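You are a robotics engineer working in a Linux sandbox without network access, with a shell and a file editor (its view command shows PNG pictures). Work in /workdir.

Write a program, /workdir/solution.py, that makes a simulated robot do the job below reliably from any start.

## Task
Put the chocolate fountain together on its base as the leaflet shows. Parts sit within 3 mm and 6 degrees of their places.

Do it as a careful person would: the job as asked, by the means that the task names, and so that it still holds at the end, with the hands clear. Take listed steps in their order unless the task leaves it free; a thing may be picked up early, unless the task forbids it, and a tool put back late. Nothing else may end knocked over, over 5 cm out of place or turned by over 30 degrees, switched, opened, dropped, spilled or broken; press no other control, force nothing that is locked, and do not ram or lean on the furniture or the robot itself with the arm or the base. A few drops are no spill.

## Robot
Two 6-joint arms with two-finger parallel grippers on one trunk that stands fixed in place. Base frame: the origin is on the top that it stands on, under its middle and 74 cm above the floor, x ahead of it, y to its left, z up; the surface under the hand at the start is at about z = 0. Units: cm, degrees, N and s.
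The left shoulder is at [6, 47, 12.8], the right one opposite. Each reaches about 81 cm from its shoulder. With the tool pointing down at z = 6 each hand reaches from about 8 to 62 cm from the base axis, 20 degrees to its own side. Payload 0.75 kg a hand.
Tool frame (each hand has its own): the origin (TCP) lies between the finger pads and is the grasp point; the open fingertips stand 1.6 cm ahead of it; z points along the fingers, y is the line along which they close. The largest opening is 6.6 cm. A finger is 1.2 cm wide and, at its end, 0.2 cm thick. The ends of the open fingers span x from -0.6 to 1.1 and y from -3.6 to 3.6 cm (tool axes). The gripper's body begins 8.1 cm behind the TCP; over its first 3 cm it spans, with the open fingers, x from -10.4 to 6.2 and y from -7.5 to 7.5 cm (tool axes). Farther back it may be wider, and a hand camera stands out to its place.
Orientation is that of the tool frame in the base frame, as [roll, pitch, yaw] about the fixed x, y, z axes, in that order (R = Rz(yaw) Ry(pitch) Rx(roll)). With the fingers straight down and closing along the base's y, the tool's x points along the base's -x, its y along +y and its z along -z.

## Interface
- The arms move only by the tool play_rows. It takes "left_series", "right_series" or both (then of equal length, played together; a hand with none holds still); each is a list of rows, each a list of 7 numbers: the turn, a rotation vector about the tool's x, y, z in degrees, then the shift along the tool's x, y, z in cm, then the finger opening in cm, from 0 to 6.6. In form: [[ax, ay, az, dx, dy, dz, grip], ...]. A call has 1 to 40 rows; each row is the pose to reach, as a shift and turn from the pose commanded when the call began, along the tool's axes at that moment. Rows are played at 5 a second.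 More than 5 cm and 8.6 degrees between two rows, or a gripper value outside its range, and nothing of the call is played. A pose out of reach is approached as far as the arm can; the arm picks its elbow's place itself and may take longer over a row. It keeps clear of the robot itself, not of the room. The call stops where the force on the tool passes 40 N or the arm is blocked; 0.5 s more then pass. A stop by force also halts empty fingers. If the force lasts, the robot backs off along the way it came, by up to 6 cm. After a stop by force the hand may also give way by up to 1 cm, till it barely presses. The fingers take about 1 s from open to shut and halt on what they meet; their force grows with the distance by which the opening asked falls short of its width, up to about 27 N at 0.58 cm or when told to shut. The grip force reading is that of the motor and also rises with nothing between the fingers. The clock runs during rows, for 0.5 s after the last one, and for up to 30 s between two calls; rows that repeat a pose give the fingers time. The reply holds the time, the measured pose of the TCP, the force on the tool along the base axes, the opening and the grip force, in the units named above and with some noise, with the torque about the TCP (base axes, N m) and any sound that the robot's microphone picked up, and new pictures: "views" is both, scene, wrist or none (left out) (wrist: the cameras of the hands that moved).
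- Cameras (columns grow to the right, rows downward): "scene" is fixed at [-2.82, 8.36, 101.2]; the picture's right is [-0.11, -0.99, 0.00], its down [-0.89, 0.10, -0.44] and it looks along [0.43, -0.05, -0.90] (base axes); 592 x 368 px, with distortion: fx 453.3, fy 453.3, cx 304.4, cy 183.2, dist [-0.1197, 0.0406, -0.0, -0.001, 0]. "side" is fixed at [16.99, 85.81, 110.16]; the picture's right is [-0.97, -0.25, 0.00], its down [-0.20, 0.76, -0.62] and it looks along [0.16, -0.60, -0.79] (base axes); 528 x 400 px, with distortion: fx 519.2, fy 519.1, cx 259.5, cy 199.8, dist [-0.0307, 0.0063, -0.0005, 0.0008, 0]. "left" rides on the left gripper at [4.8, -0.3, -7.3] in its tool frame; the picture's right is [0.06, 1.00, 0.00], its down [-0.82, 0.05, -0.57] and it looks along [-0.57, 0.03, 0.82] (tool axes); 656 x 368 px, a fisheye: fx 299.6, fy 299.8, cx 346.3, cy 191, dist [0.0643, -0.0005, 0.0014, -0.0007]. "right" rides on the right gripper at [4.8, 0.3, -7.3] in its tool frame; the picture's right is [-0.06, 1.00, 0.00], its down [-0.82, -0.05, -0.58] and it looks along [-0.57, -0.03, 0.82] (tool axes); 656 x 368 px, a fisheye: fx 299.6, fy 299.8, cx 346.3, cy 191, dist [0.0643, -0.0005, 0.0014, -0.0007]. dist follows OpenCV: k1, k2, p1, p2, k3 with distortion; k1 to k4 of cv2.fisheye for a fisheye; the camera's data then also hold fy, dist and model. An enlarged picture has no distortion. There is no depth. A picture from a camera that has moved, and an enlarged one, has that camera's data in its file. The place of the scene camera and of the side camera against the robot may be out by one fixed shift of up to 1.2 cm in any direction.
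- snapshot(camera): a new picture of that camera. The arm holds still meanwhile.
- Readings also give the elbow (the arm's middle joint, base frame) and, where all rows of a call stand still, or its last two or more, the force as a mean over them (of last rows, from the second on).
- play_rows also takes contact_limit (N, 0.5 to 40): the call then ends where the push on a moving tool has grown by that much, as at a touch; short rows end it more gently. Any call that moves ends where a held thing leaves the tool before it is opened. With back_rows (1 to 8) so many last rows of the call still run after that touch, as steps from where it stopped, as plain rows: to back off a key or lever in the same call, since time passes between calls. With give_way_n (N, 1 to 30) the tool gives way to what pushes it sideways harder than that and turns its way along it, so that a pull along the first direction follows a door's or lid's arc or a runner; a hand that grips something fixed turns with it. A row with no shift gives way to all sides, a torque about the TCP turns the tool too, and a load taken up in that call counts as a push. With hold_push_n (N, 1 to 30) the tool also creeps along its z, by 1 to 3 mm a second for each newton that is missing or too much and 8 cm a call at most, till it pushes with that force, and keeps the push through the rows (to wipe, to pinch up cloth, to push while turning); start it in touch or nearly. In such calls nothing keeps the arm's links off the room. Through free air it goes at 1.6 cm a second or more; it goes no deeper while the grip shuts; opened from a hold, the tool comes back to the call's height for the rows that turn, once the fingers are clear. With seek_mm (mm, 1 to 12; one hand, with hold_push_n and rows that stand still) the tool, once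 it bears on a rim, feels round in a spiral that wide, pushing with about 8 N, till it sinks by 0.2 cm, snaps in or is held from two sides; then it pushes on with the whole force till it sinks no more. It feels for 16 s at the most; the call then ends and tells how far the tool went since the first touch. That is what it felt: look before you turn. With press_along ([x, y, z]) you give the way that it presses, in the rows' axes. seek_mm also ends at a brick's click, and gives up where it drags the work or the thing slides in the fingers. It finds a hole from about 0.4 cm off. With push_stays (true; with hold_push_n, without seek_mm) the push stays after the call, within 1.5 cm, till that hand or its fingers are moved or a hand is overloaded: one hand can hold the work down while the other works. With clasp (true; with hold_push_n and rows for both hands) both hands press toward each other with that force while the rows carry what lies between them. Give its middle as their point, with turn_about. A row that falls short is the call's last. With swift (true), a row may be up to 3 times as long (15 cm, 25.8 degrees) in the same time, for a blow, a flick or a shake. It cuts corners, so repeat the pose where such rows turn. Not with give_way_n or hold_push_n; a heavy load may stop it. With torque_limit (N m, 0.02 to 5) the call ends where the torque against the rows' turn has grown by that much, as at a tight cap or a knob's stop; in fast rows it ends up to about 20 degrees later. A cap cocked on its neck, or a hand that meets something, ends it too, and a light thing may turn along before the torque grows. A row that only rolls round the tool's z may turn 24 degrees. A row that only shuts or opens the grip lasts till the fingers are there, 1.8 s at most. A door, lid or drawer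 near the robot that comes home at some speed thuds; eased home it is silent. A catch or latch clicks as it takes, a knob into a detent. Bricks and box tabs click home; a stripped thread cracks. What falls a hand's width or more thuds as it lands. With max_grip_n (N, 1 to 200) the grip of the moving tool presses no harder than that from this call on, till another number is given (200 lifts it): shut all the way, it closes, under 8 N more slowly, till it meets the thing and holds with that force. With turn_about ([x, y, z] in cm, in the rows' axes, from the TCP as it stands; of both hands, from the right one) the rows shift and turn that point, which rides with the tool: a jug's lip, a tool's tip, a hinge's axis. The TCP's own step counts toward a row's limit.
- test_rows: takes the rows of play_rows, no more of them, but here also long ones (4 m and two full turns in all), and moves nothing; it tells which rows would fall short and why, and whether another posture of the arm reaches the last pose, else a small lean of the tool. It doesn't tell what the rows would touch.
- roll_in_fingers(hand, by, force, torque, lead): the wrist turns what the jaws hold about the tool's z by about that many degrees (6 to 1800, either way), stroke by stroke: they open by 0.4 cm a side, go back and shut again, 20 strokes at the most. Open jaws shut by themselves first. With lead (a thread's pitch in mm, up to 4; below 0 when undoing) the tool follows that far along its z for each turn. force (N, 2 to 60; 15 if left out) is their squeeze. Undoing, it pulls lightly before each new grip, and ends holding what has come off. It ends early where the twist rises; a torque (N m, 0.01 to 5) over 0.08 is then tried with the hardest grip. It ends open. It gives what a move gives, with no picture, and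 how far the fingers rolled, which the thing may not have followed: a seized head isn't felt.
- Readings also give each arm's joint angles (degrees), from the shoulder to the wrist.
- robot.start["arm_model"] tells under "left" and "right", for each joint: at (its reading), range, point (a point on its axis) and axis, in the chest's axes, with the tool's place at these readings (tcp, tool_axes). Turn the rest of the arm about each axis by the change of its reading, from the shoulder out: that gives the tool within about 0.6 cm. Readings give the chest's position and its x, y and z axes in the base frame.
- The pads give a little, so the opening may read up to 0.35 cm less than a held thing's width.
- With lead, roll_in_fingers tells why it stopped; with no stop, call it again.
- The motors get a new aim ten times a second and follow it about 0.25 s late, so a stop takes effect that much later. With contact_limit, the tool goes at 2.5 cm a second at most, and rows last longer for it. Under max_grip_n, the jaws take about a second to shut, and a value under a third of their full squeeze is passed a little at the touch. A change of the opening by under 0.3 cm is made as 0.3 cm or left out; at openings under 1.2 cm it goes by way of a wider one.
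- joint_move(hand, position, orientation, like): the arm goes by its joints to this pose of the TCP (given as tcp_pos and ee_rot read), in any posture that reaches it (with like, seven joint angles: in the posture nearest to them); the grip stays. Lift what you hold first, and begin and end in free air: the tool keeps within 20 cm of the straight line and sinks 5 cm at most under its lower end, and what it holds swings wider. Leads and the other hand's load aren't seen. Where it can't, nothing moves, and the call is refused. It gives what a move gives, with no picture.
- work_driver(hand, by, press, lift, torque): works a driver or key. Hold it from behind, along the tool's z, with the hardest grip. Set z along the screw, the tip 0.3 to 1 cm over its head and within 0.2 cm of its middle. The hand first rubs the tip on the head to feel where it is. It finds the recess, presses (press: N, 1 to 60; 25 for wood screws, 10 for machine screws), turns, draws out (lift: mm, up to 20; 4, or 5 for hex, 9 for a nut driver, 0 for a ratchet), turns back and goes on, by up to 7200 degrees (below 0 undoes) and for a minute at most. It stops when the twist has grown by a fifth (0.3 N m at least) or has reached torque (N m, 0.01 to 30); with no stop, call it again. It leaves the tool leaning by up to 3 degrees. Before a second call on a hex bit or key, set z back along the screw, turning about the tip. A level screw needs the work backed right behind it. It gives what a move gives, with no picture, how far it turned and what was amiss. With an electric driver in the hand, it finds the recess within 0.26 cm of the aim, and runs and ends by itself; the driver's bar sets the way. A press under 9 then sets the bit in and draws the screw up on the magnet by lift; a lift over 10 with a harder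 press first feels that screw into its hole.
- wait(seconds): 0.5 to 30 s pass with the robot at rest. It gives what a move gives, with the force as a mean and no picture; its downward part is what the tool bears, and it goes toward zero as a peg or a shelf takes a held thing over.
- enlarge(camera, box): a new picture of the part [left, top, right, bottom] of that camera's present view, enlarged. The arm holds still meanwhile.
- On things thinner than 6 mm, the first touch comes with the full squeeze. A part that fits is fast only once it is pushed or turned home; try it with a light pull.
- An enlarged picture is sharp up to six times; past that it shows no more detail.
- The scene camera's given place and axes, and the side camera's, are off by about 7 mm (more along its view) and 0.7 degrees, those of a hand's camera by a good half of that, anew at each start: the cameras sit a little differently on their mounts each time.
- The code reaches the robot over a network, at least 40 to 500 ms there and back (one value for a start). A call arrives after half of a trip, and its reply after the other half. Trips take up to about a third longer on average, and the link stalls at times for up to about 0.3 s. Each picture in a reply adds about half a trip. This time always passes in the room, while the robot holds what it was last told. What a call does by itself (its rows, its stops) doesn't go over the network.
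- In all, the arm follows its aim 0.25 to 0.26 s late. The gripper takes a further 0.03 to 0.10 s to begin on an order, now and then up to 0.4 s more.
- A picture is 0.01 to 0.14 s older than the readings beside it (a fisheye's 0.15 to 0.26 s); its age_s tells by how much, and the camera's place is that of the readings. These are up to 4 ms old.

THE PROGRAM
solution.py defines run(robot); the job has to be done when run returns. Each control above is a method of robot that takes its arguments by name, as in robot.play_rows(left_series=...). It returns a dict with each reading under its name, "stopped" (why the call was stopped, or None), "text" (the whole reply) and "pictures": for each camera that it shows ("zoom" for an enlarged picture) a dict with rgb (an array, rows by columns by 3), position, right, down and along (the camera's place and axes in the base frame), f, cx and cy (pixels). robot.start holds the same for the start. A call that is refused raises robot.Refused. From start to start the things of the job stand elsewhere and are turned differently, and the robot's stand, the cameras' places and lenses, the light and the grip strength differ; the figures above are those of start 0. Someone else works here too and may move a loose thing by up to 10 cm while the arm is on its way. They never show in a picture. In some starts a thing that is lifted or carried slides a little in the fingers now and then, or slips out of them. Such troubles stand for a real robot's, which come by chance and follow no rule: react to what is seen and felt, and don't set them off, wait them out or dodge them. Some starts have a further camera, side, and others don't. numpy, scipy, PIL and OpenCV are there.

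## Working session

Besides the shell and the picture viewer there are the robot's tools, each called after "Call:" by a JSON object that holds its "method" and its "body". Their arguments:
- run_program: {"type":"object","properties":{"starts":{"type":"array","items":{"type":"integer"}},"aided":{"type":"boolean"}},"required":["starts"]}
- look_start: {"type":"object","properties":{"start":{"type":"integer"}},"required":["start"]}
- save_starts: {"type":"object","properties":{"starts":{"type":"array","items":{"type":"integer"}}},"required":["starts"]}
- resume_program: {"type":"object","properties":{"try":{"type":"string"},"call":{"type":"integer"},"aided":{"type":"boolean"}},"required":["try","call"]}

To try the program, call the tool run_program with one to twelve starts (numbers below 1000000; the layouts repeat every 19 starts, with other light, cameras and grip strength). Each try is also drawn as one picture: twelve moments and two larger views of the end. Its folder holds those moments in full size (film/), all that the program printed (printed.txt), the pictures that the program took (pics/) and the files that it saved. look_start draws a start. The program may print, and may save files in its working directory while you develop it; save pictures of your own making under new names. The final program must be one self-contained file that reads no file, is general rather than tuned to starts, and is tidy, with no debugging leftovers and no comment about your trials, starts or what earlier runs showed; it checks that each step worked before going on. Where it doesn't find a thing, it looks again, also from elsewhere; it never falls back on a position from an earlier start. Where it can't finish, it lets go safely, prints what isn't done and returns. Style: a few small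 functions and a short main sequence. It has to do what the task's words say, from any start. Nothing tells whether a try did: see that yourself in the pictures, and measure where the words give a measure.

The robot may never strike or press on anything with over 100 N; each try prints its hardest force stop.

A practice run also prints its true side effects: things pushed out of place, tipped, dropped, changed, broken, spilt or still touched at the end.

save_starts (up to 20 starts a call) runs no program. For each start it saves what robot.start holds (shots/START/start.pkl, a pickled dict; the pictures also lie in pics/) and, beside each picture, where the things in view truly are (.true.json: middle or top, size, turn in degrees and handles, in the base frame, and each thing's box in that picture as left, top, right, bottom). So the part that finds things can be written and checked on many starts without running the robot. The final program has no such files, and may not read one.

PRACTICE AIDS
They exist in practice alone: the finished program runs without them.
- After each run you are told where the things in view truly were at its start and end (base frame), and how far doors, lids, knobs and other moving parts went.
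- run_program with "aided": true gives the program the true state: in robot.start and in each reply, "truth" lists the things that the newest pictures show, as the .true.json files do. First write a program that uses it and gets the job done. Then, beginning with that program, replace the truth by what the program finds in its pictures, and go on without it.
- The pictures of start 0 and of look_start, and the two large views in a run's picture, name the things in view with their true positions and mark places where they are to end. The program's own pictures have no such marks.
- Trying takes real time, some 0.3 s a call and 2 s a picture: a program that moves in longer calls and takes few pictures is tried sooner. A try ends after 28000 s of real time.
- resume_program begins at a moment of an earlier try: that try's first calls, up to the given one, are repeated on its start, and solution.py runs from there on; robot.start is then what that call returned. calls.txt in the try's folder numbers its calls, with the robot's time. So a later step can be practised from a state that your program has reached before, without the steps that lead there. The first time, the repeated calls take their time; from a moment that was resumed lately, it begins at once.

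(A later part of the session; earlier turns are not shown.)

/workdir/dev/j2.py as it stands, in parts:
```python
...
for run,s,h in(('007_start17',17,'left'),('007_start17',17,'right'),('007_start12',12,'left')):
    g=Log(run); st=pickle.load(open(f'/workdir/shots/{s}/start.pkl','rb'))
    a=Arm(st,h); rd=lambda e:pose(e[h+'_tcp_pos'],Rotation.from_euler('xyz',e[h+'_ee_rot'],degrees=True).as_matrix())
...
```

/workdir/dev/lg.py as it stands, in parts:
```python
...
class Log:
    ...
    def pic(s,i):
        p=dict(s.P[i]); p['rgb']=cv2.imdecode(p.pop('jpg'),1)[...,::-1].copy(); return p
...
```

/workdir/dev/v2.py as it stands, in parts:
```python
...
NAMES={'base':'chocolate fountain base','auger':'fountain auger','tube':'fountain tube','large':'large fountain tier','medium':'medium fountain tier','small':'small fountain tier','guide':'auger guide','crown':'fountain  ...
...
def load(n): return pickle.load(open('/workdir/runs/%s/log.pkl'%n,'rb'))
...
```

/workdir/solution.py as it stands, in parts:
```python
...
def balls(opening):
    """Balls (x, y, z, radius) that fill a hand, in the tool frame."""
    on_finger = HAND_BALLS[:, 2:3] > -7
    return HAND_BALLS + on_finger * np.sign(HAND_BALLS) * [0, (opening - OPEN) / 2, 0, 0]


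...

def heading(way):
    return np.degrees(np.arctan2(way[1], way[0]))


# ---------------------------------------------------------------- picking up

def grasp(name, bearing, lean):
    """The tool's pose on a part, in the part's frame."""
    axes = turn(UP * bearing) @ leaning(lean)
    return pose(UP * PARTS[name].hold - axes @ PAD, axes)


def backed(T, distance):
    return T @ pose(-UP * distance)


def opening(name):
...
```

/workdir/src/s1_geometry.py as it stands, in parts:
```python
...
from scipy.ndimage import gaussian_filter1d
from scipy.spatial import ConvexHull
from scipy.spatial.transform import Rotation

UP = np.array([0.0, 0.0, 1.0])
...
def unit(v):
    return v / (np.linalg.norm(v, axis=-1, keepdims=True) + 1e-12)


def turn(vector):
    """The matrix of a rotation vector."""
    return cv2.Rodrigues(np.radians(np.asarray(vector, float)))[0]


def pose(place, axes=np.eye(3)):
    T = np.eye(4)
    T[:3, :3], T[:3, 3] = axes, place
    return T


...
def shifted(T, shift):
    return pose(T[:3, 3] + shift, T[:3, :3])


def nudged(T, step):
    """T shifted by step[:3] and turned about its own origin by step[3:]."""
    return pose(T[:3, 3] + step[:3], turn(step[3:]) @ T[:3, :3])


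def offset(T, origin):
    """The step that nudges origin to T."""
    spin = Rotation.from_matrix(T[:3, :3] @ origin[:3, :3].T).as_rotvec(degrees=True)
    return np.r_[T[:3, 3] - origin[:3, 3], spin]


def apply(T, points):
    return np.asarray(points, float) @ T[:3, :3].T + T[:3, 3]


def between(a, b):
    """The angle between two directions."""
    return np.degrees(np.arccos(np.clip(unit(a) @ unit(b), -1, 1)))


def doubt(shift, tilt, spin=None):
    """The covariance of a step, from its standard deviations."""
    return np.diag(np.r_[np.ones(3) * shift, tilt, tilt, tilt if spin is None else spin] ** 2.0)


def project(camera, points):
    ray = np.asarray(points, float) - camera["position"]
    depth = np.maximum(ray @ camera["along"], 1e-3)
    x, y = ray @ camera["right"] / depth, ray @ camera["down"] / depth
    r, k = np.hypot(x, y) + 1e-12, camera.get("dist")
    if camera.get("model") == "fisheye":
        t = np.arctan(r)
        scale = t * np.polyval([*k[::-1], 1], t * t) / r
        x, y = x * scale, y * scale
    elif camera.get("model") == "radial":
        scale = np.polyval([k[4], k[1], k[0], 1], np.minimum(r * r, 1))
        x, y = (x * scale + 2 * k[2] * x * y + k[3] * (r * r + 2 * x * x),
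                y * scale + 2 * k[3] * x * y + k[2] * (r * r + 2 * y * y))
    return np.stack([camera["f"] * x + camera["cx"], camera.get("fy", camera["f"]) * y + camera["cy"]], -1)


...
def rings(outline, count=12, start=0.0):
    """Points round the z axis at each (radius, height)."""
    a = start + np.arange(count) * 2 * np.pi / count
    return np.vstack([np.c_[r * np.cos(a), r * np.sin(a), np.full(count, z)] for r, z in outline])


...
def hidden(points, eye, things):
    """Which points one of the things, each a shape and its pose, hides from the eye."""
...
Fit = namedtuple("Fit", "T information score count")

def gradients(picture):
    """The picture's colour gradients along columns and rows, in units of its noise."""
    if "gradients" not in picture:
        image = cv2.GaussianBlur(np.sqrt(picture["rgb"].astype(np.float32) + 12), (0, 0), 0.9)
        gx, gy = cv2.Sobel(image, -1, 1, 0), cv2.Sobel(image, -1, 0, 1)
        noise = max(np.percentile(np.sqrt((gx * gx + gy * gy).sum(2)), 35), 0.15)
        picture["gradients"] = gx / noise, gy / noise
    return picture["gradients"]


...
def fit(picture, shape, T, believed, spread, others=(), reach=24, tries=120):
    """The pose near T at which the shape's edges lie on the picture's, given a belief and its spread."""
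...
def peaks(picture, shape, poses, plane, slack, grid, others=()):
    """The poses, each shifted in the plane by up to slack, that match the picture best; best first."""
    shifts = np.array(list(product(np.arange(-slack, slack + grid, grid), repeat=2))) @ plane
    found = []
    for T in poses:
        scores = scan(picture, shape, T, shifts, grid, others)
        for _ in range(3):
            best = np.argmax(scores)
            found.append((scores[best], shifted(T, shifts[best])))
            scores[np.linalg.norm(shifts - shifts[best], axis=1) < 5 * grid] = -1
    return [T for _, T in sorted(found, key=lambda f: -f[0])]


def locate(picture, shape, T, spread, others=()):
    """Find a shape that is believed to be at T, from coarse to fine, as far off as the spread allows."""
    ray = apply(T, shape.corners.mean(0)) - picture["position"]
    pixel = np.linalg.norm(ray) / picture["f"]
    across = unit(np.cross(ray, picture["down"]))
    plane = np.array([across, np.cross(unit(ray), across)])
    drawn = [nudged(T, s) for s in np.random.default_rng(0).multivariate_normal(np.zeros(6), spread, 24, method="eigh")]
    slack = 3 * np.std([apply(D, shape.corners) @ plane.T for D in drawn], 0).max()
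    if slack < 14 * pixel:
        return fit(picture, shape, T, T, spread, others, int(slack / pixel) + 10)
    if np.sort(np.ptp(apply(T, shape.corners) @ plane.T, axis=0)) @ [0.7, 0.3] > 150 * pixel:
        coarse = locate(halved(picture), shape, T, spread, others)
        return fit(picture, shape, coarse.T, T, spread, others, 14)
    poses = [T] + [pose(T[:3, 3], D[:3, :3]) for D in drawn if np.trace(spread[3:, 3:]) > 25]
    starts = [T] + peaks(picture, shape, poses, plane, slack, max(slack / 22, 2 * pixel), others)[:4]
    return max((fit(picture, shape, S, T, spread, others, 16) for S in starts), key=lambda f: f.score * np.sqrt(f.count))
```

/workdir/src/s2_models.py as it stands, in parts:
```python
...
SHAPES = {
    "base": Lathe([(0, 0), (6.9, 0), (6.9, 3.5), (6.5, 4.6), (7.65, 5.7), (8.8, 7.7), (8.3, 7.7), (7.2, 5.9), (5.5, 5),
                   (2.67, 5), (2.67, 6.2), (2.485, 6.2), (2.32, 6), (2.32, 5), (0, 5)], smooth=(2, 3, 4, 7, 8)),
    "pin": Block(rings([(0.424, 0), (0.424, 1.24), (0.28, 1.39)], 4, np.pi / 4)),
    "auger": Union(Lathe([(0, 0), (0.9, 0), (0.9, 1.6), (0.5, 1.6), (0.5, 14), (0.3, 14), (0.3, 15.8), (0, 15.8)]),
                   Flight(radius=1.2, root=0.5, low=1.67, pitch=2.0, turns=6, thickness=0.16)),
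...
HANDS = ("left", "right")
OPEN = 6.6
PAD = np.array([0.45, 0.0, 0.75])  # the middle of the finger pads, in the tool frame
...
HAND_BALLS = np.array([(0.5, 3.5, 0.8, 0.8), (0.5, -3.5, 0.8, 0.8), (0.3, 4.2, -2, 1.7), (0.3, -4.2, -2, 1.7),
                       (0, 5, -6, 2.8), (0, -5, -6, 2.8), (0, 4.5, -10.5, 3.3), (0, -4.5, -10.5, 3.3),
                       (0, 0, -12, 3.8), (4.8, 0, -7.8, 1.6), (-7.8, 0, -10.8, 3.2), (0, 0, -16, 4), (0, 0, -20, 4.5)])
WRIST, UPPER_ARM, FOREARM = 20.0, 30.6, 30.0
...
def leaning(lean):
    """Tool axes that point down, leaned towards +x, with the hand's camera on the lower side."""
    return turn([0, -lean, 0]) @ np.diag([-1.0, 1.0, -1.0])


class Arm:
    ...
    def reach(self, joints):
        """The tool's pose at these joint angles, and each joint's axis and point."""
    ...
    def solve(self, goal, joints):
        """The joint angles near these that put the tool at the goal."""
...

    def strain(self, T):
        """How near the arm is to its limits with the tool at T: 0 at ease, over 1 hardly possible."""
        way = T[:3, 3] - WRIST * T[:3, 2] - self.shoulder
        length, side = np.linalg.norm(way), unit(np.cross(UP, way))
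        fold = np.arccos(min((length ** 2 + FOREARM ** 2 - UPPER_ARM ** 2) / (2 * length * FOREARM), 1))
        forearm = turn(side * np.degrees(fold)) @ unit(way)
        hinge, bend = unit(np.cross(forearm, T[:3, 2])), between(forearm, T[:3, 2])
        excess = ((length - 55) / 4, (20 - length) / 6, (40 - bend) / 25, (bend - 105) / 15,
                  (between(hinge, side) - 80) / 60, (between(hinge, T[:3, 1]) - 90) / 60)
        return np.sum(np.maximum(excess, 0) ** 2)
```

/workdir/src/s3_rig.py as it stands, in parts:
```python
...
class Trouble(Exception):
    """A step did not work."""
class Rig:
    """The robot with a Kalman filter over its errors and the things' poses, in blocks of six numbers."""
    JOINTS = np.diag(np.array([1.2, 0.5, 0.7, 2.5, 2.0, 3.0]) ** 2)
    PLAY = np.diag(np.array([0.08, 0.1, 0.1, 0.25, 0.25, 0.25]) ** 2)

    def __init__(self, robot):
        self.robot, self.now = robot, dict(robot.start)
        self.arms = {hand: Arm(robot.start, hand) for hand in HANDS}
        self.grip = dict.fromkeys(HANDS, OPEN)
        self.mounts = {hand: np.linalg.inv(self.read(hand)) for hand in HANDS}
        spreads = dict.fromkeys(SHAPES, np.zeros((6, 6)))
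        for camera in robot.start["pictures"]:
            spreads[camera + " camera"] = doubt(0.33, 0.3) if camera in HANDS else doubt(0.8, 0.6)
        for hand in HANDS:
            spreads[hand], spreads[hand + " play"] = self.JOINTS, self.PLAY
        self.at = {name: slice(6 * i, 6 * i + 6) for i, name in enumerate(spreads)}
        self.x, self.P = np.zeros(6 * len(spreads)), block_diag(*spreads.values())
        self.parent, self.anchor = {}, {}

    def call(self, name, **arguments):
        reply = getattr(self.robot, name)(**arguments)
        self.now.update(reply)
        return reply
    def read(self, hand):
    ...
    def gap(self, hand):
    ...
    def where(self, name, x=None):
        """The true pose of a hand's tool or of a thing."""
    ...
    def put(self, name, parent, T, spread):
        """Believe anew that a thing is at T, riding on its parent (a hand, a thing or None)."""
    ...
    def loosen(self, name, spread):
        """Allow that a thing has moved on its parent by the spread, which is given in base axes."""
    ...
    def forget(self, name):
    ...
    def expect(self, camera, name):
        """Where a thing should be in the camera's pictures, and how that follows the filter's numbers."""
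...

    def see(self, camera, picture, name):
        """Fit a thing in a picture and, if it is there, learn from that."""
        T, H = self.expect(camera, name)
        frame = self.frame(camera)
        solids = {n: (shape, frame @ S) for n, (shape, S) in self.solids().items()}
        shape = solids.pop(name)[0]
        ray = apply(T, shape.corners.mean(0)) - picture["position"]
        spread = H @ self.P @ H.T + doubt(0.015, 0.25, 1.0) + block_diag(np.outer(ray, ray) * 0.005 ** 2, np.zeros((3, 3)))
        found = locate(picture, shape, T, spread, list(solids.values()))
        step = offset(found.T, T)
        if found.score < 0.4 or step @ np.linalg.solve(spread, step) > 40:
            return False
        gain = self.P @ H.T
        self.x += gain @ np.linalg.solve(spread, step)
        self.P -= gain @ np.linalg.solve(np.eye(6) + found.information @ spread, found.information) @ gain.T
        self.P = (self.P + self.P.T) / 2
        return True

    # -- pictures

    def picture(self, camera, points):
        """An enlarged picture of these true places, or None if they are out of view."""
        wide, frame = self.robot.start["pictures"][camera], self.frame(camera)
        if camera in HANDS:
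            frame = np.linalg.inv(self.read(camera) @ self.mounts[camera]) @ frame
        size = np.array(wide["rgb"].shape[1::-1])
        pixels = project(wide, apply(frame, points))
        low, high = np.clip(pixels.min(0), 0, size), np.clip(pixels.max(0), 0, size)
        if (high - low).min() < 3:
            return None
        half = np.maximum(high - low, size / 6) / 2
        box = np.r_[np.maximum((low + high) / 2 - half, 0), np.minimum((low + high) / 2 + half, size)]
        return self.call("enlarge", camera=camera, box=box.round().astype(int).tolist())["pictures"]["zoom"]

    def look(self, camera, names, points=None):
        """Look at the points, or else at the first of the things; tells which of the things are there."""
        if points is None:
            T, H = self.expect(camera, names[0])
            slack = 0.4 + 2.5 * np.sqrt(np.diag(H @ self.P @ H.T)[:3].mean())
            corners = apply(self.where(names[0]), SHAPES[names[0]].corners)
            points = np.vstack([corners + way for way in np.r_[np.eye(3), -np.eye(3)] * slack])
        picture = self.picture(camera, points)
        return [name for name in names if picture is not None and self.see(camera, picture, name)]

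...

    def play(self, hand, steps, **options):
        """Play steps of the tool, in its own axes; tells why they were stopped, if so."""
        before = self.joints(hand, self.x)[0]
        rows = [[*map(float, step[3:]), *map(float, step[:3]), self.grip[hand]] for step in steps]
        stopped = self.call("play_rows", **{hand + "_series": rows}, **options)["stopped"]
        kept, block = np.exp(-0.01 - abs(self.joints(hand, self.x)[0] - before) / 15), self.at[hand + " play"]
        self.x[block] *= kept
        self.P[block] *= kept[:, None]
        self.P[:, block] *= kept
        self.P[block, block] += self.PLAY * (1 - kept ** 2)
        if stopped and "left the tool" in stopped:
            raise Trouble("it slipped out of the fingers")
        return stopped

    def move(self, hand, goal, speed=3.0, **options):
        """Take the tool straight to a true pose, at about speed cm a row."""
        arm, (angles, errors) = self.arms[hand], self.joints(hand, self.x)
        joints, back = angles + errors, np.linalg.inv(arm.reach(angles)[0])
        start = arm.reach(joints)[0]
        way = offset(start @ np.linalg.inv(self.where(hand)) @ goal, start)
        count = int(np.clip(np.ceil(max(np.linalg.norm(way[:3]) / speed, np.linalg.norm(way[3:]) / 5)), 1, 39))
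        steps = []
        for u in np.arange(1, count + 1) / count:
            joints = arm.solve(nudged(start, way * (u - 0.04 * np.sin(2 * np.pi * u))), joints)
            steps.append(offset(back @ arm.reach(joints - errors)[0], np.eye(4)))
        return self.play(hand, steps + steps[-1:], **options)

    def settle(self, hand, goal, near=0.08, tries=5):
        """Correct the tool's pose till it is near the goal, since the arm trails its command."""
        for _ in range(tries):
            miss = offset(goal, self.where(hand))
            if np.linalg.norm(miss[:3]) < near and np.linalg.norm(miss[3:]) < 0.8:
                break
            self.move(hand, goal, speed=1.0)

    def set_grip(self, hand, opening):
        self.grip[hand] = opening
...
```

```bash
cd /workdir; cp -r src /tmp/src_007; python3 - <<'E'
import re
def sub(path,a,b):
    s=open(path).read(); assert s.count(a)==1,(path,a,s.count(a)); open(path,'w').write(s.replace(a,b))
g='src/s1_geometry.py'
sub(g,'''def doubt(shift, tilt, spin=None):
    """The covariance of a step, from its standard deviations."""
    return np.diag(np.r_[np.ones(3) * shift, tilt, tilt, tilt if spin is None else spin] ** 2.0)
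''','''def heading(way):
    return np.degrees(np.arctan2(way[1], way[0]))


def along(start, goal, count=10):
    """Poses on the straight way to the goal."""
    way = offset(goal, start)
    return [nudged(start, way * u) for u in np.arange(1, count + 1) / count]


def doubt(shift, angle, pivot=np.zeros(3), axes=np.eye(3)):
    """The covariance of a step, from its standard deviations along and about axes through a pivot."""
    carry = np.block([[axes, np.radians(np.cross(pivot, axes.T)).T], [0 * axes, axes]])
    root = carry * np.r_[np.ones(3) * shift, np.ones(3) * angle]
    return root @ root.T
''')
sub(g,'''    """The poses, each shifted in the plane by up to slack, that match the picture best; best first."""''','''    """Scores and poses, each shifted in the plane by up to slack, that match the picture best; best first."""''')
sub(g,'''    return [T for _, T in sorted(found, key=lambda f: -f[0])]''','''    return sorted(found, key=lambda f: -f[0])''')
sub(g,'''    starts = [T] + peaks(picture, shape, poses, plane, slack, max(slack / 22, 2 * pixel), others)[:4]
    return max((fit(picture, shape, S, T, spread, others, 16) for S in starts), key=lambda f: f.score * np.sqrt(f.count))''',
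'''    starts = [T] + [S for _, S in peaks(picture, shape, poses, plane, slack, max(slack / 22, 2 * pixel), others)[:4]]
    return max((fit(picture, shape, S, T, spread, others, 16) for S in starts), key=evidence)''')
sub(g,'''def gradients(picture):''','''def evidence(found):
    return (found.score - 0.25) * np.sqrt(found.count)


def gradients(picture):''')
sub(g,'''    poses = [T] + [pose(T[:3, 3], D[:3, :3]) for D in drawn if np.trace(spread[3:, 3:]) > 25]''','''    poses = [T] + drawn * bool(np.trace(spread[3:, 3:]) > 25)''')
m='src/s2_models.py'
sub(m,'''    def strain(self, T):
        """How near the arm is to its limits with the tool at T: 0 at ease, over 1 hardly possible."""
        way = T[:3, 3] - WRIST * T[:3, 2] - self.shoulder
        length, side = np.linalg.norm(way), unit(np.cross(UP, way))
        fold = np.arccos(min((length ** 2 + FOREARM ** 2 - UPPER_ARM ** 2) / (2 * length * FOREARM), 1))
        forearm = turn(side * np.degrees(fold)) @ unit(way)
        hinge, bend = unit(np.cross(forearm, T[:3, 2])), between(forearm, T[:3, 2])
        excess = ((length - 55) / 4, (20 - length) / 6, (40 - bend) / 25, (bend - 105) / 15,
                  (between(hinge, side) - 80) / 60, (between(hinge, T[:3, 1]) - 90) / 60)
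        return np.sum(np.maximum(excess, 0) ** 2)
''','''    def posture(self, T):
        """With the tool at T: the way from shoulder to wrist, the elbow's axis and the forearm's direction."""
        way = T[:3, 3] - WRIST * T[:3, 2] - self.shoulder
        length, side = np.linalg.norm(way), unit(np.array([-way[1], way[0], 0]))
        fold = np.arccos(min((length ** 2 + FOREARM ** 2 - UPPER_ARM ** 2) / (2 * length * FOREARM), 1))
        return way, side, turn(side * np.degrees(fold)) @ way / length

    def forearm(self, T):
        """Balls that fill the forearm."""
        way, _, forearm = self.posture(T)
        return np.c_[self.shoulder + way - np.outer(np.arange(6, 31, 6), forearm), np.full(5, 4.0)]

    def strain(self, T):
        """How near the arm is to its limits with the tool at T: 0 at ease, over 1 hardly possible."""
        way, side, forearm = self.posture(T)
        length, hinge, bend = np.linalg.norm(way), np.cross(forearm, T[:3, 2]), between(forearm, T[:3, 2])
        excess = ((length - 54) / 5, length - 58.5, (20 - length) / 6, (40 - bend) / 25, (bend - 105) / 15,
                  (between(hinge, side) - 80) / 60, (between(hinge, T[:3, 1]) - 90) / 60)
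        return np.sum(np.maximum(excess, 0) ** 2)
''')
r='src/s3_rig.py'
sub(r,'''    PLAY = np.diag(np.array([0.08, 0.1, 0.1, 0.25, 0.25, 0.25]) ** 2)
''','''    PLAY = np.diag(np.array([0.08, 0.1, 0.1, 0.25, 0.25, 0.25]) ** 2)
    FRICTION = np.array([0.15, 0.5, 0.25, 0.1, 0.1, 0.1])  # how far a moving joint trails its command
''')
sub(r,'''        self.grip = dict.fromkeys(HANDS, OPEN)
''','''        self.grip = dict.fromkeys(HANDS, OPEN)
        self.lead = {hand: np.zeros(6) for hand in HANDS}  # each joint's command less its reading
''')
s=open(r).read()
a=s.index('    def see(self'); b=s.index('    # -- pictures')
s=s[:a]+'''    def jolt(self, name):
        """How far a thing may have been shifted unnoticed, as a covariance."""
        T, parent = self.where(name), self.parent[name]
        spin = doubt(0, [0, 0, {"pin": 26, "auger": 15}.get(name, 0)], axes=T[:3, :3])
        if parent in HANDS:
            tool = self.where(parent)
            return spin + doubt([0.7, 0.1, 0.7], [3, 8, 3], apply(tool, PAD) - T[:3, 3], tool[:3, :3])
        if parent is None:
            return spin + doubt([1.2, 1.2, 0.3 * (name != "base")], [4 * (name != "base")] * 2 + [0])
        return spin + doubt([0.15, 0.15, 0.8], [4, 4, 0]) * (name != "pin")

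    def see(self, camera, picture, name):
        """Fit a thing in a picture and, if it is there, learn from that."""
        T, H = self.expect(camera, name)
        frame = self.frame(camera)
        solids = {n: (shape, frame @ S) for n, (shape, S) in self.solids().items()}
        shape, others = solids.pop(name)[0], list(solids.values())
        ray = apply(T, shape.corners.mean(0)) - picture["position"]
        spread = H @ self.P @ H.T + doubt(0.015, [0.25, 0.25, 1.0], axes=T[:3, :3])
        spread[:3, :3] += np.outer(ray, ray) * 0.005 ** 2
        found = locate(picture, shape, T, spread, others)
        step = offset(found.T, T)
        fits = found.score > 0.4 and step @ np.linalg.solve(spread, step) < 30
        if name not in HANDS and not (fits and found.score > 0.62):
            jolt = self.jolt(name)
            moved = locate(picture, shape, T, spread + jolt, others)
            if moved.score > max(0.5, fits * (found.score + 0.07)) and moved.count > 0.6 * found.count:
                self.loosen(name, jolt)
                found, fits, spread = moved, True, spread + jolt
        if fits:
            gain = self.P @ H.T
            self.x += gain @ np.linalg.solve(spread, offset(found.T, T))
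            self.P -= gain @ np.linalg.solve(np.eye(6) + found.information @ spread, found.information) @ gain.T
            self.P = (self.P + self.P.T) / 2
        return fits

'''+s[b:]
a=s.index('    def play(self'); b=s.index('    def settle(self')
s=s[:a]+'''    def play(self, hand, steps, **options):
        """Play steps of the tool, in its own axes; tells why they were stopped, if so."""
        before = self.joints(hand, self.x)[0]
        rows = [[*map(float, step[3:]), *map(float, step[:3]), self.grip[hand]] for step in steps]
        stopped = self.call("play_rows", **{hand + "_series": rows}, **options)["stopped"]
        moved = self.joints(hand, self.x)[0] - before
        self.lead[hand] = self.lead[hand] - moved
        if stopped or options or abs(moved).max() > 8:
            self.lead[hand] = self.FRICTION * np.clip(moved / 2, -1, 1)
        kept, block = np.exp(-0.01 - abs(moved) / 15), self.at[hand + " play"]
        self.x[block] *= kept
        self.P[block] *= kept[:, None]
        self.P[:, block] *= kept
        self.P[block, block] += self.PLAY * (1 - kept ** 2)
        if stopped and "left the tool" in stopped:
            raise Trouble("it slipped out of the fingers")
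        return stopped

    def move(self, hand, goal, speed=3.0, relax=False):
        """Take the tool straight to a true pose, at about speed cm a row; relax drops any push it had."""
        arm, (angles, errors) = self.arms[hand], self.joints(hand, self.x)
        joints = angles + errors
        start = arm.reach(joints)[0]
        aim = start @ np.linalg.inv(self.where(hand)) @ goal
        for T in along(start, aim, 1 + int(abs(offset(aim, start)).max() / 8)):
            joints = arm.solve(T, joints)
        way, lead = joints - errors - angles, self.lead[hand] * (not relax)
        extra = np.clip(way / 0.15, -1, 1) * np.maximum(self.FRICTION - np.sign(way) * lead, 0) + lead - self.lead[hand]
        end = arm.reach(angles + way + extra)[0] @ np.linalg.inv(arm.reach(joints)[0]) @ aim
        step = offset(np.linalg.inv(arm.reach(angles)[0]) @ end, np.eye(4))
        count = int(np.clip(np.ceil(max(np.linalg.norm(step[:3]) / speed, np.linalg.norm(step[3:]) / 5)), 1, 39))
        u = np.r_[1:count + 1, count] / count
        self.lead[hand] = self.lead[hand] + way + extra
        return self.play(hand, np.outer(u - 0.04 * np.sin(2 * np.pi * u), step))

'''+s[b:]
open(r,'w').write(s)
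E
cat > src/s4_paths.py <<'E'


# ---------------------------------------------------------------- ways through the room

BOARD = 1.0  # the height of the parts board's top


def other(hand):
    return HANDS[hand == "left"]


def held(rig, hand):
    return [name for name, parent in rig.parent.items() if parent == hand]


def fountain(rig):
    return [name for name, parent in rig.parent.items() if "base" in (name, parent)]


def backed(T, distance):
    return T @ pose(-UP * distance)


def hand_balls(opening):
    """Balls (x, y, z, radius) that fill a hand, in the tool frame."""
    on_finger = HAND_BALLS[:, 2:3] > -7
    return HAND_BALLS + on_finger * np.sign(HAND_BALLS) * [0, (opening - OPEN) / 2, 0, 0]


class Room:
    """What an arm has to keep clear of: the table, the counter behind it, the things and the other arm."""

    def __init__(self, rig, hand, but=(), opening=None, others=None):
        self.arm, self.balls = rig.arms[hand], hand_balls(opening or rig.gap(hand))
        for name in set(held(rig, hand)) - set(but):
            corners = apply(np.linalg.inv(rig.where(hand)) @ rig.where(name), SHAPES[name].corners)
            self.balls = np.r_[self.balls, np.c_[corners, np.zeros(len(corners))]]
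        things = [name for name, parent in rig.parent.items() if parent != hand and name not in but]
        self.drums = [(np.linalg.inv(rig.where(n)), *SHAPES[n].corners.max(0)[[0, 2]]) for n in things]
        self.drums.append((np.eye(4), 7.0, 100.0))
        self.counter = rig.counter
        others = [rig.where(other(hand))] if others is None else others
        self.others = self.filled(rig.arms[other(hand)], HAND_BALLS, others)

    @staticmethod
    def filled(arm, balls, poses):
        return np.vstack([np.zeros((0, 4))] + [np.r_[np.c_[apply(T, balls[:, :3]), balls[:, 3]], arm.forearm(T)] for T in poses])

    def crowding(self, poses, margin=2.5):
        """How near the arm comes to anything at these poses: 0 if clear by the margin, over 1 if it touches."""
        points, sizes = np.split(self.filled(self.arm, self.balls, poses), [3], 1)
        gaps = [points[:, 2] - BOARD + 0.7 * margin, self.counter - points[:, 0] + 0.5 * np.maximum(points[:, 2] - 17, 0)]
        for back, radius, height in self.drums:
            x, y, z = apply(back, points).T
            outside = np.array([np.hypot(x, y) - radius, np.maximum(z - height, -z)])
            gaps.append(np.linalg.norm(np.maximum(outside, 0), axis=0) + np.minimum(outside.max(0), 0))
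        gaps.append((cdist(points, self.others[:, :3]) - self.others[:, 3] - margin).min(1, initial=99))
        return np.sum(np.maximum(1 - (np.array(gaps) - sizes.T).min(1) / margin, 0) ** 2)


def raised(arm, T, height):
    """T lifted to this height, and drawn in as far as the arm needs to reach that."""
    if height <= T[2, 3]:
        return T
    T = shifted(T, UP * (height - T[2, 3]))
    way = arm.posture(T)[0]
    return shifted(T, -unit(way * [1, 1, 0]) * 1.2 * max(np.linalg.norm(way) - 57.5, 0))


def travel(rig, hand, goal, speed=3.0):
    """Go to a pose by the lowest way that is clear."""
    room, arm, start = Room(rig, hand), rig.arms[hand], rig.where(hand)

    def cost(route):
        legs = list(zip([start, *route], route))
        poses = [T for a, b in legs for T in along(a, b, 1 + int(abs(offset(b, a)).max() / 3))]
        detour = sum(np.linalg.norm(offset(b, a)[:3]) for a, b in legs)
        return 4 * room.crowding(poses, 3.5) + max(map(arm.strain, poses)) + 0.004 * detour

    routes = [[raised(arm, start, low), raised(arm, goal, high), goal] for low in range(0, 42, 4) for high in {0, low}]
    for stop in min(routes, key=cost):
        if abs(offset(stop, start)).max() > 0.3 and rig.move(hand, stop, speed):
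            raise Trouble("the arm met something on its way")
        start = stop


def park(rig, hand):
    """Take a hand out of the way and out of the cameras' view."""
    side = np.sign(rig.arms[hand].shoulder[1])
    goal = pose(rig.arms[hand].shoulder + [20, 10 * side, 15], turn(UP * 27 * side) @ leaning(0))
    if abs(offset(goal, rig.where(hand))).max() > 5:
        travel(rig, hand, goal, 3.8)


def watch(rig, hand, focus, bearing, lean=28, distance=27, others=None):
    """Bring a hand's camera to a free view of the focus, looking along the bearing if it can."""
    room, solids = Room(rig, hand, others=others), list(rig.solids(but=(*HANDS, *fountain(rig))).values())
    eye = apply(rig.mounts[hand], rig.robot.start["pictures"][hand]["position"])

    def viewpoint(change):
        axes = turn(UP * (bearing + change[0])) @ leaning(lean + change[1])
        return pose(focus - axes @ (eye + (distance + change[2]) * (turn([0, -24, 0]) @ UP)), axes)

    def cost(change):
        T = viewpoint(change)
        blocked = hidden(focus + rings([(2.5, -1), (2.5, 1)], 4), apply(T, eye), solids).mean()
        return 4 * room.crowding([T], 4.0) + 2 * rig.arms[hand].strain(T) + 3 * blocked + np.abs(change) @ [0.008, 0.02, 0.04]

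    travel(rig, hand, viewpoint(min(product(range(-180, 180, 15), (-10, 0, 10), (0, 4, 8, 13)), key=cost)), 3.8)
E
cat > src/s5_search.py <<'E'


# ---------------------------------------------------------------- finding things

SPOTS = np.array(list(product((12, 32, 52), range(-50, 51, 20), [0.0])))  # the middles of the table's patches
# From the most to the least striking thing: the tilts at which it can rest, the usual one first.
TILTS = {"base": (0,), "large": (0, 180), "medium": (0, 180), "small": (0, 180), "tube": (0, 180, 6, 93),
         "crown": (0, 180, 18, 70), "auger": (0, 90), "guide": (0, 180, 28, 90)}


def resting(name, tilts):
    """Poses in which a thing rests on the board, with its middle over the origin."""
    poses = []
    for tilt in tilts:
        for yaw in range(0, 360, 360 if tilt % 180 == 0 else 45 if tilt < 45 else 15):
            axes = turn(UP * yaw) @ turn([0, tilt, 0])
            corners = SHAPES[name].corners @ axes.T
            poses.append(pose(UP * BOARD - [*corners.mean(0)[:2], corners[:, 2].min()], axes))
    return poses


def rest_doubt(name, T):
    """How far from a resting pose a thing may be: it can stand on the board's edge or beside it."""
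    if name == "base":
        return doubt([1, 1, 0.1], [0.2, 0.2, 0.01])
    radius, _, height = SHAPES[name].corners.max(0)
    tilt, middle = min(20 / radius, 50 / height), T[:3, :3] @ UP * height / 2
    return doubt([1, 1, 0.5], tilt, middle) + doubt(0, [0, 0, 60 * (name == "auger")], axes=T[:3, :3])


def vacant(rig, name, T):
    """Whether a thing at T would be clear of the things that are known."""
    middle = apply(T, SHAPES[name].corners.mean(0))
    for shape, S in rig.solids(but=HANDS).values():
        x, y, z = apply(np.linalg.inv(S), middle)
        if np.hypot(x, y) < shape.corners[:, 0].max() + 0.5 and -1 < z < shape.corners[:, 2].max() + 8:
            return False
    return True


def best_match(rig, name, camera, views, poses, slack):
    """The fit and the resting pose that match best in any view; each view is a spot and its picture."""
    shape, frame, found = SHAPES[name], rig.frame(camera), []
    others = [(shape, frame @ S) for shape, S in rig.solids().values()]
    for spot, picture in views:
        count = int(np.ceil(8 * slack / np.linalg.norm(spot - picture["position"])))
        cells = np.array(list(product(*[(np.arange(count) * 2 + 1) / count - 1] * 2, [0]))) * slack + spot
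        trials = [frame @ shifted(T, cell) for T in poses for cell in cells]
        grid = max(slack / 30, 0.12)
        found += [(*peak, picture) for peak in peaks(picture, shape, trials, frame[:3, :2].T, slack / count, grid)]
    found = [f for f in sorted(found, key=lambda f: -f[0])[:200] if vacant(rig, name, np.linalg.inv(frame) @ f[1])]
    fits = [(fit(picture, shape, T, T, rest_doubt(name, T), others), np.linalg.inv(frame) @ T) for _, T, picture in found[:12]]
    return max(fits, key=lambda f: evidence(f[0]), default=(Fit(None, None, 0, 0), None))


def find(rig, name, camera, views):
    """Seek a thing in the views, then make sure of it and of how it rests in a closer picture."""
    for tilts in dict.fromkeys([TILTS[name][:2], TILTS[name]]):
        found, T = best_match(rig, name, camera, views, resting(name, tilts), 10.5)
        if found.score < 0.4:
            continue
        corners = apply(np.linalg.inv(rig.frame(camera)) @ found.T, SHAPES[name].corners)
        spot, picture = corners.mean(0) * [1, 1, 0], rig.picture(camera, corners, 2.5)
        found, T = best_match(rig, name, camera, [(spot, picture)], resting(name, TILTS[name]), 2.5)
        if found.score > 0.52:
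            rig.put(name, None, T, rest_doubt(name, T))
            if rig.see(camera, picture, name):
                return True
            rig.forget(name)
    return False


def search(rig, near):
    """Seek the missing things with the fixed cameras, then patch by patch with the hands' cameras."""
    spots = sorted(SPOTS, key=lambda spot: np.linalg.norm(spot - near))
    rounds = [(camera, spots) for camera in rig.fixed] + [(HANDS[int(spot[1] < 0)], [spot]) for spot in spots]
    for camera, patches in rounds:
        missing = [name for name in TILTS if name not in rig.parent]
        if not missing:
            return
        if camera in HANDS:
            watch(rig, camera, patches[0], heading(patches[0] - rig.arms[camera].shoulder), 0, 38)
        views = [(spot, rig.picture(camera, spot + rings([(14, 0), (14, 10)], 4, np.pi / 4), 3)) for spot in patches]
        for name in missing:
            find(rig, name, camera, [view for view in views if view[1]])
E
python3 - <<'E'
def sub(path,a,b):
    s=open(path).read(); assert s.count(a)==1,(path,a,s.count(a)); open(path,'w').write(s.replace(a,b))
r='/workdir/src/s3_rig.py'
sub(r,'''    def picture(self, camera, points):
        """An enlarged picture of these true places, or None if they are out of view."""
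''','''    def picture(self, camera, points, margin=0.0):
        """An enlarged picture of these true places, or None if they are out of view."""
        points = np.vstack([points + way for way in np.r_[np.eye(3), -np.eye(3)] * margin])
''')
sub(r,'''        if points is None:
            T, H = self.expect(camera, names[0])
            slack = 0.4 + 2.5 * np.sqrt(np.diag(H @ self.P @ H.T)[:3].mean())
            corners = apply(self.where(names[0]), SHAPES[names[0]].corners)
            points = np.vstack([corners + way for way in np.r_[np.eye(3), -np.eye(3)] * slack])
        picture = self.picture(camera, points)
''','''        H = self.expect(camera, names[0])[1]
        margin = 0.8 + 2.5 * np.sqrt(np.diag(H @ self.P @ H.T)[:3].mean())
        points = apply(self.where(names[0]), SHAPES[names[0]].corners) if points is None else points
        picture = self.picture(camera, points, margin)
''')
sub(r,'''        self.parent, self.anchor = {}, {}
''','''        self.parent, self.anchor = {}, {}
        self.fixed = [camera for camera in ("scene", "side") if camera in robot.start["pictures"]]
        self.counter = np.inf  # where the counter behind the table begins
''')
sub('/workdir/src/s1_geometry.py','from scipy.spatial import ConvexHull\n','from scipy.spatial import ConvexHull\nfrom scipy.spatial.distance import cdist\n')
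E
cat > dev/s1.py <<'E'
"""offline search test on the tiles of run 007"""
from lg import *
import time
for s in (0,12,17):
    g=Log('007_start%d'%s); st=pickle.load(open(f'/workdir/shots/{s}/start.pkl','rb'))
    class R: start=st
    rig=Rig(R); es=[e for e in g.L if e['kind']=='call' and e['call']=='enlarge'][:3]; rig.now.update({k:v for k,v in es[0].items() if k.startswith(('left','right'))})
    pics=[g.pic(e['pic']) for e in es]; print([p['rgb'].shape for p in pics],[round(p['f']) for p in pics])
    th={}
    for e in g.L:
        if e['kind']=='call' and e['n']<16:
            for t in e['truth'] or []: th[t['name']]=t
    def best(spot): return min(pics,key=lambda p:np.linalg.norm(project(p,spot)-np.array(p['rgb'].shape[1::-1])/2))
    views=[(sp,best(sp)) for sp in SPOTS]
    for name in TILTS:
        t0=time.time(); f,T=best_match(rig,name,'scene',views,resting(name,TILTS[name][:2]),10.5); t=th[NAMES[name]]
        print(s,name,'%.2f n%d'%(f.score,f.count),apply(f.T,UP*t['size'][2]/2)-t['centre'],'tilt %.0f/%d'%(between(f.T[:3,2],UP),t['tilt']),'%.1fs'%(time.time()-t0),end='')
        rig.put(name,None,f.T,rest_doubt(name,T))
        f,T=best_match(rig,name,'scene',views,resting(name,TILTS[name][:2]),10.5); print('  | runner-up %.2f n%d'%(f.score,f.count),f.T[:3,3].round(0))
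E
cd dev; python3 s1.py
```

```text
[(373, 592, 3), (373, 592, 3), (373, 592, 3)] [937, 934, 908]
0 base 0.55 n238 [ 0.556 -0.384  0.102] tilt 0/0 0.9s  | runner-up 0.25 n193 [22. -3.  1.]
0 large 0.62 n109 [ 1.018 -0.248 -0.364] tilt 1/0 0.6s  | runner-up 0.29 n101 [ 55. -52.   4.]
0 medium 0.77 n90 [ 0.379 -0.297 -0.11 ] tilt 0/0 0.6s  | runner-up 0.30 n116 [56. 44.  4.]
0 small 0.55 n73 [ 0.336 -0.454 -0.138] tilt 1/0 0.5s  | runner-up 0.34 n65 [58. 54.  1.]
0 tube 0.46 n110 [ 0.366 -0.496 -0.017] tilt 4/5 0.9s  | runner-up 0.42 n114 [19. -2. 16.]
0 crown 0.72 n94 [ 0.486 -0.23   0.29 ] tilt 16/19 0.6s  | runner-up 0.36 n84 [55. 41.  5.]
0 auger 0.68 n90 [ 0.993 -0.39   0.108] tilt 1/0 5.4s  | runner-up 0.44 n93 [41. 23.  1.]
0 guide 0.87 n34 [ 0.82  -0.459  0.012] tilt 1/0 0.4s  | runner-up 0.45 n32 [59. 52.  1.]
[(373, 592, 3), (373, 592, 3), (373, 592, 3)] [912, 936, 937]
12 base 0.72 n236 [ 0.188  1.309 -0.028] tilt 0/0 1.2s  | runner-up 0.25 n231 [29. -5.  1.]
12 large 0.67 n103 [ 0.169  1.327 -0.31 ] tilt 1/0 0.6s  | runner-up 0.28 n79 [ 60. -51.   4.]
12 medium 0.69 n92 [ 0.666  1.578 -0.351] tilt 1/0 0.6s  | runner-up 0.33 n89 [55. 59.  4.]
12 small 0.61 n74 [ 0.492  1.805 -0.182] tilt 1/0 0.6s  | runner-up 0.36 n66 [54. 55.  1.]
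12 tube 0.55 n134 [0.257 1.574 0.002] tilt 0/0 1.0s  | runner-up 0.32 n111 [25. -4. 16.]
12 crown 0.70 n88 [ 0.726  1.412 -0.213] tilt 4/0 0.6s  | runner-up 0.31 n85 [54. 55.  4.]
12 auger 0.64 n99 [0.303 1.278 0.08 ] tilt 1/0 5.1s  | runner-up 0.36 n94 [38. 29.  1.]
12 guide 0.84 n35 [ 0.186  1.32  -0.021] tilt 0/0 0.4s  | runner-up 0.49 n14 [42. 33.  3.]
[(373, 592, 3), (373, 592, 3), (373, 592, 3)] [792, 820, 835]
17 base 0.53 n202 [ 0.43  -0.156 -0.05 ] tilt 0/0 0.7s  | runner-up 0.24 n196 [ 28. -12.   1.]
17 large 0.74 n94 [ 0.302 -0.218  0.153] tilt 1/0 0.5s  | runner-up 0.36 n55 [  4. -51.   4.]
17 medium 0.68 n77 [ 0.284 -0.757  0.207] tilt 1/0 0.5s  | runner-up 0.30 n84 [ 28. -12.   1.]
17 small 0.68 n69 [ 0.517 -0.743  0.079] tilt 1/0 0.5s  | runner-up 0.33 n69 [ 28. -13.   1.]
17 tube 0.49 n133 [ 0.289 -0.5   -0.025] tilt 2/0 0.6s  | runner-up 0.33 n100 [ 45. -56.   1.]
17 crown 0.65 n79 [ 0.252 -0.614 -0.01 ] tilt 1/0 0.6s  | runner-up 0.29 n91 [34. 18.  4.]
17 auger 0.55 n74 [ 0.853 -0.833 -0.143] tilt 7/0 5.6s  | runner-up 0.43 n59 [59. 12.  1.]
17 guide 0.76 n35 [ 0.259 -0.187  0.045] tilt 8/0 0.4s  | runner-up 0.58 n24 [40. 21.  1.]
```

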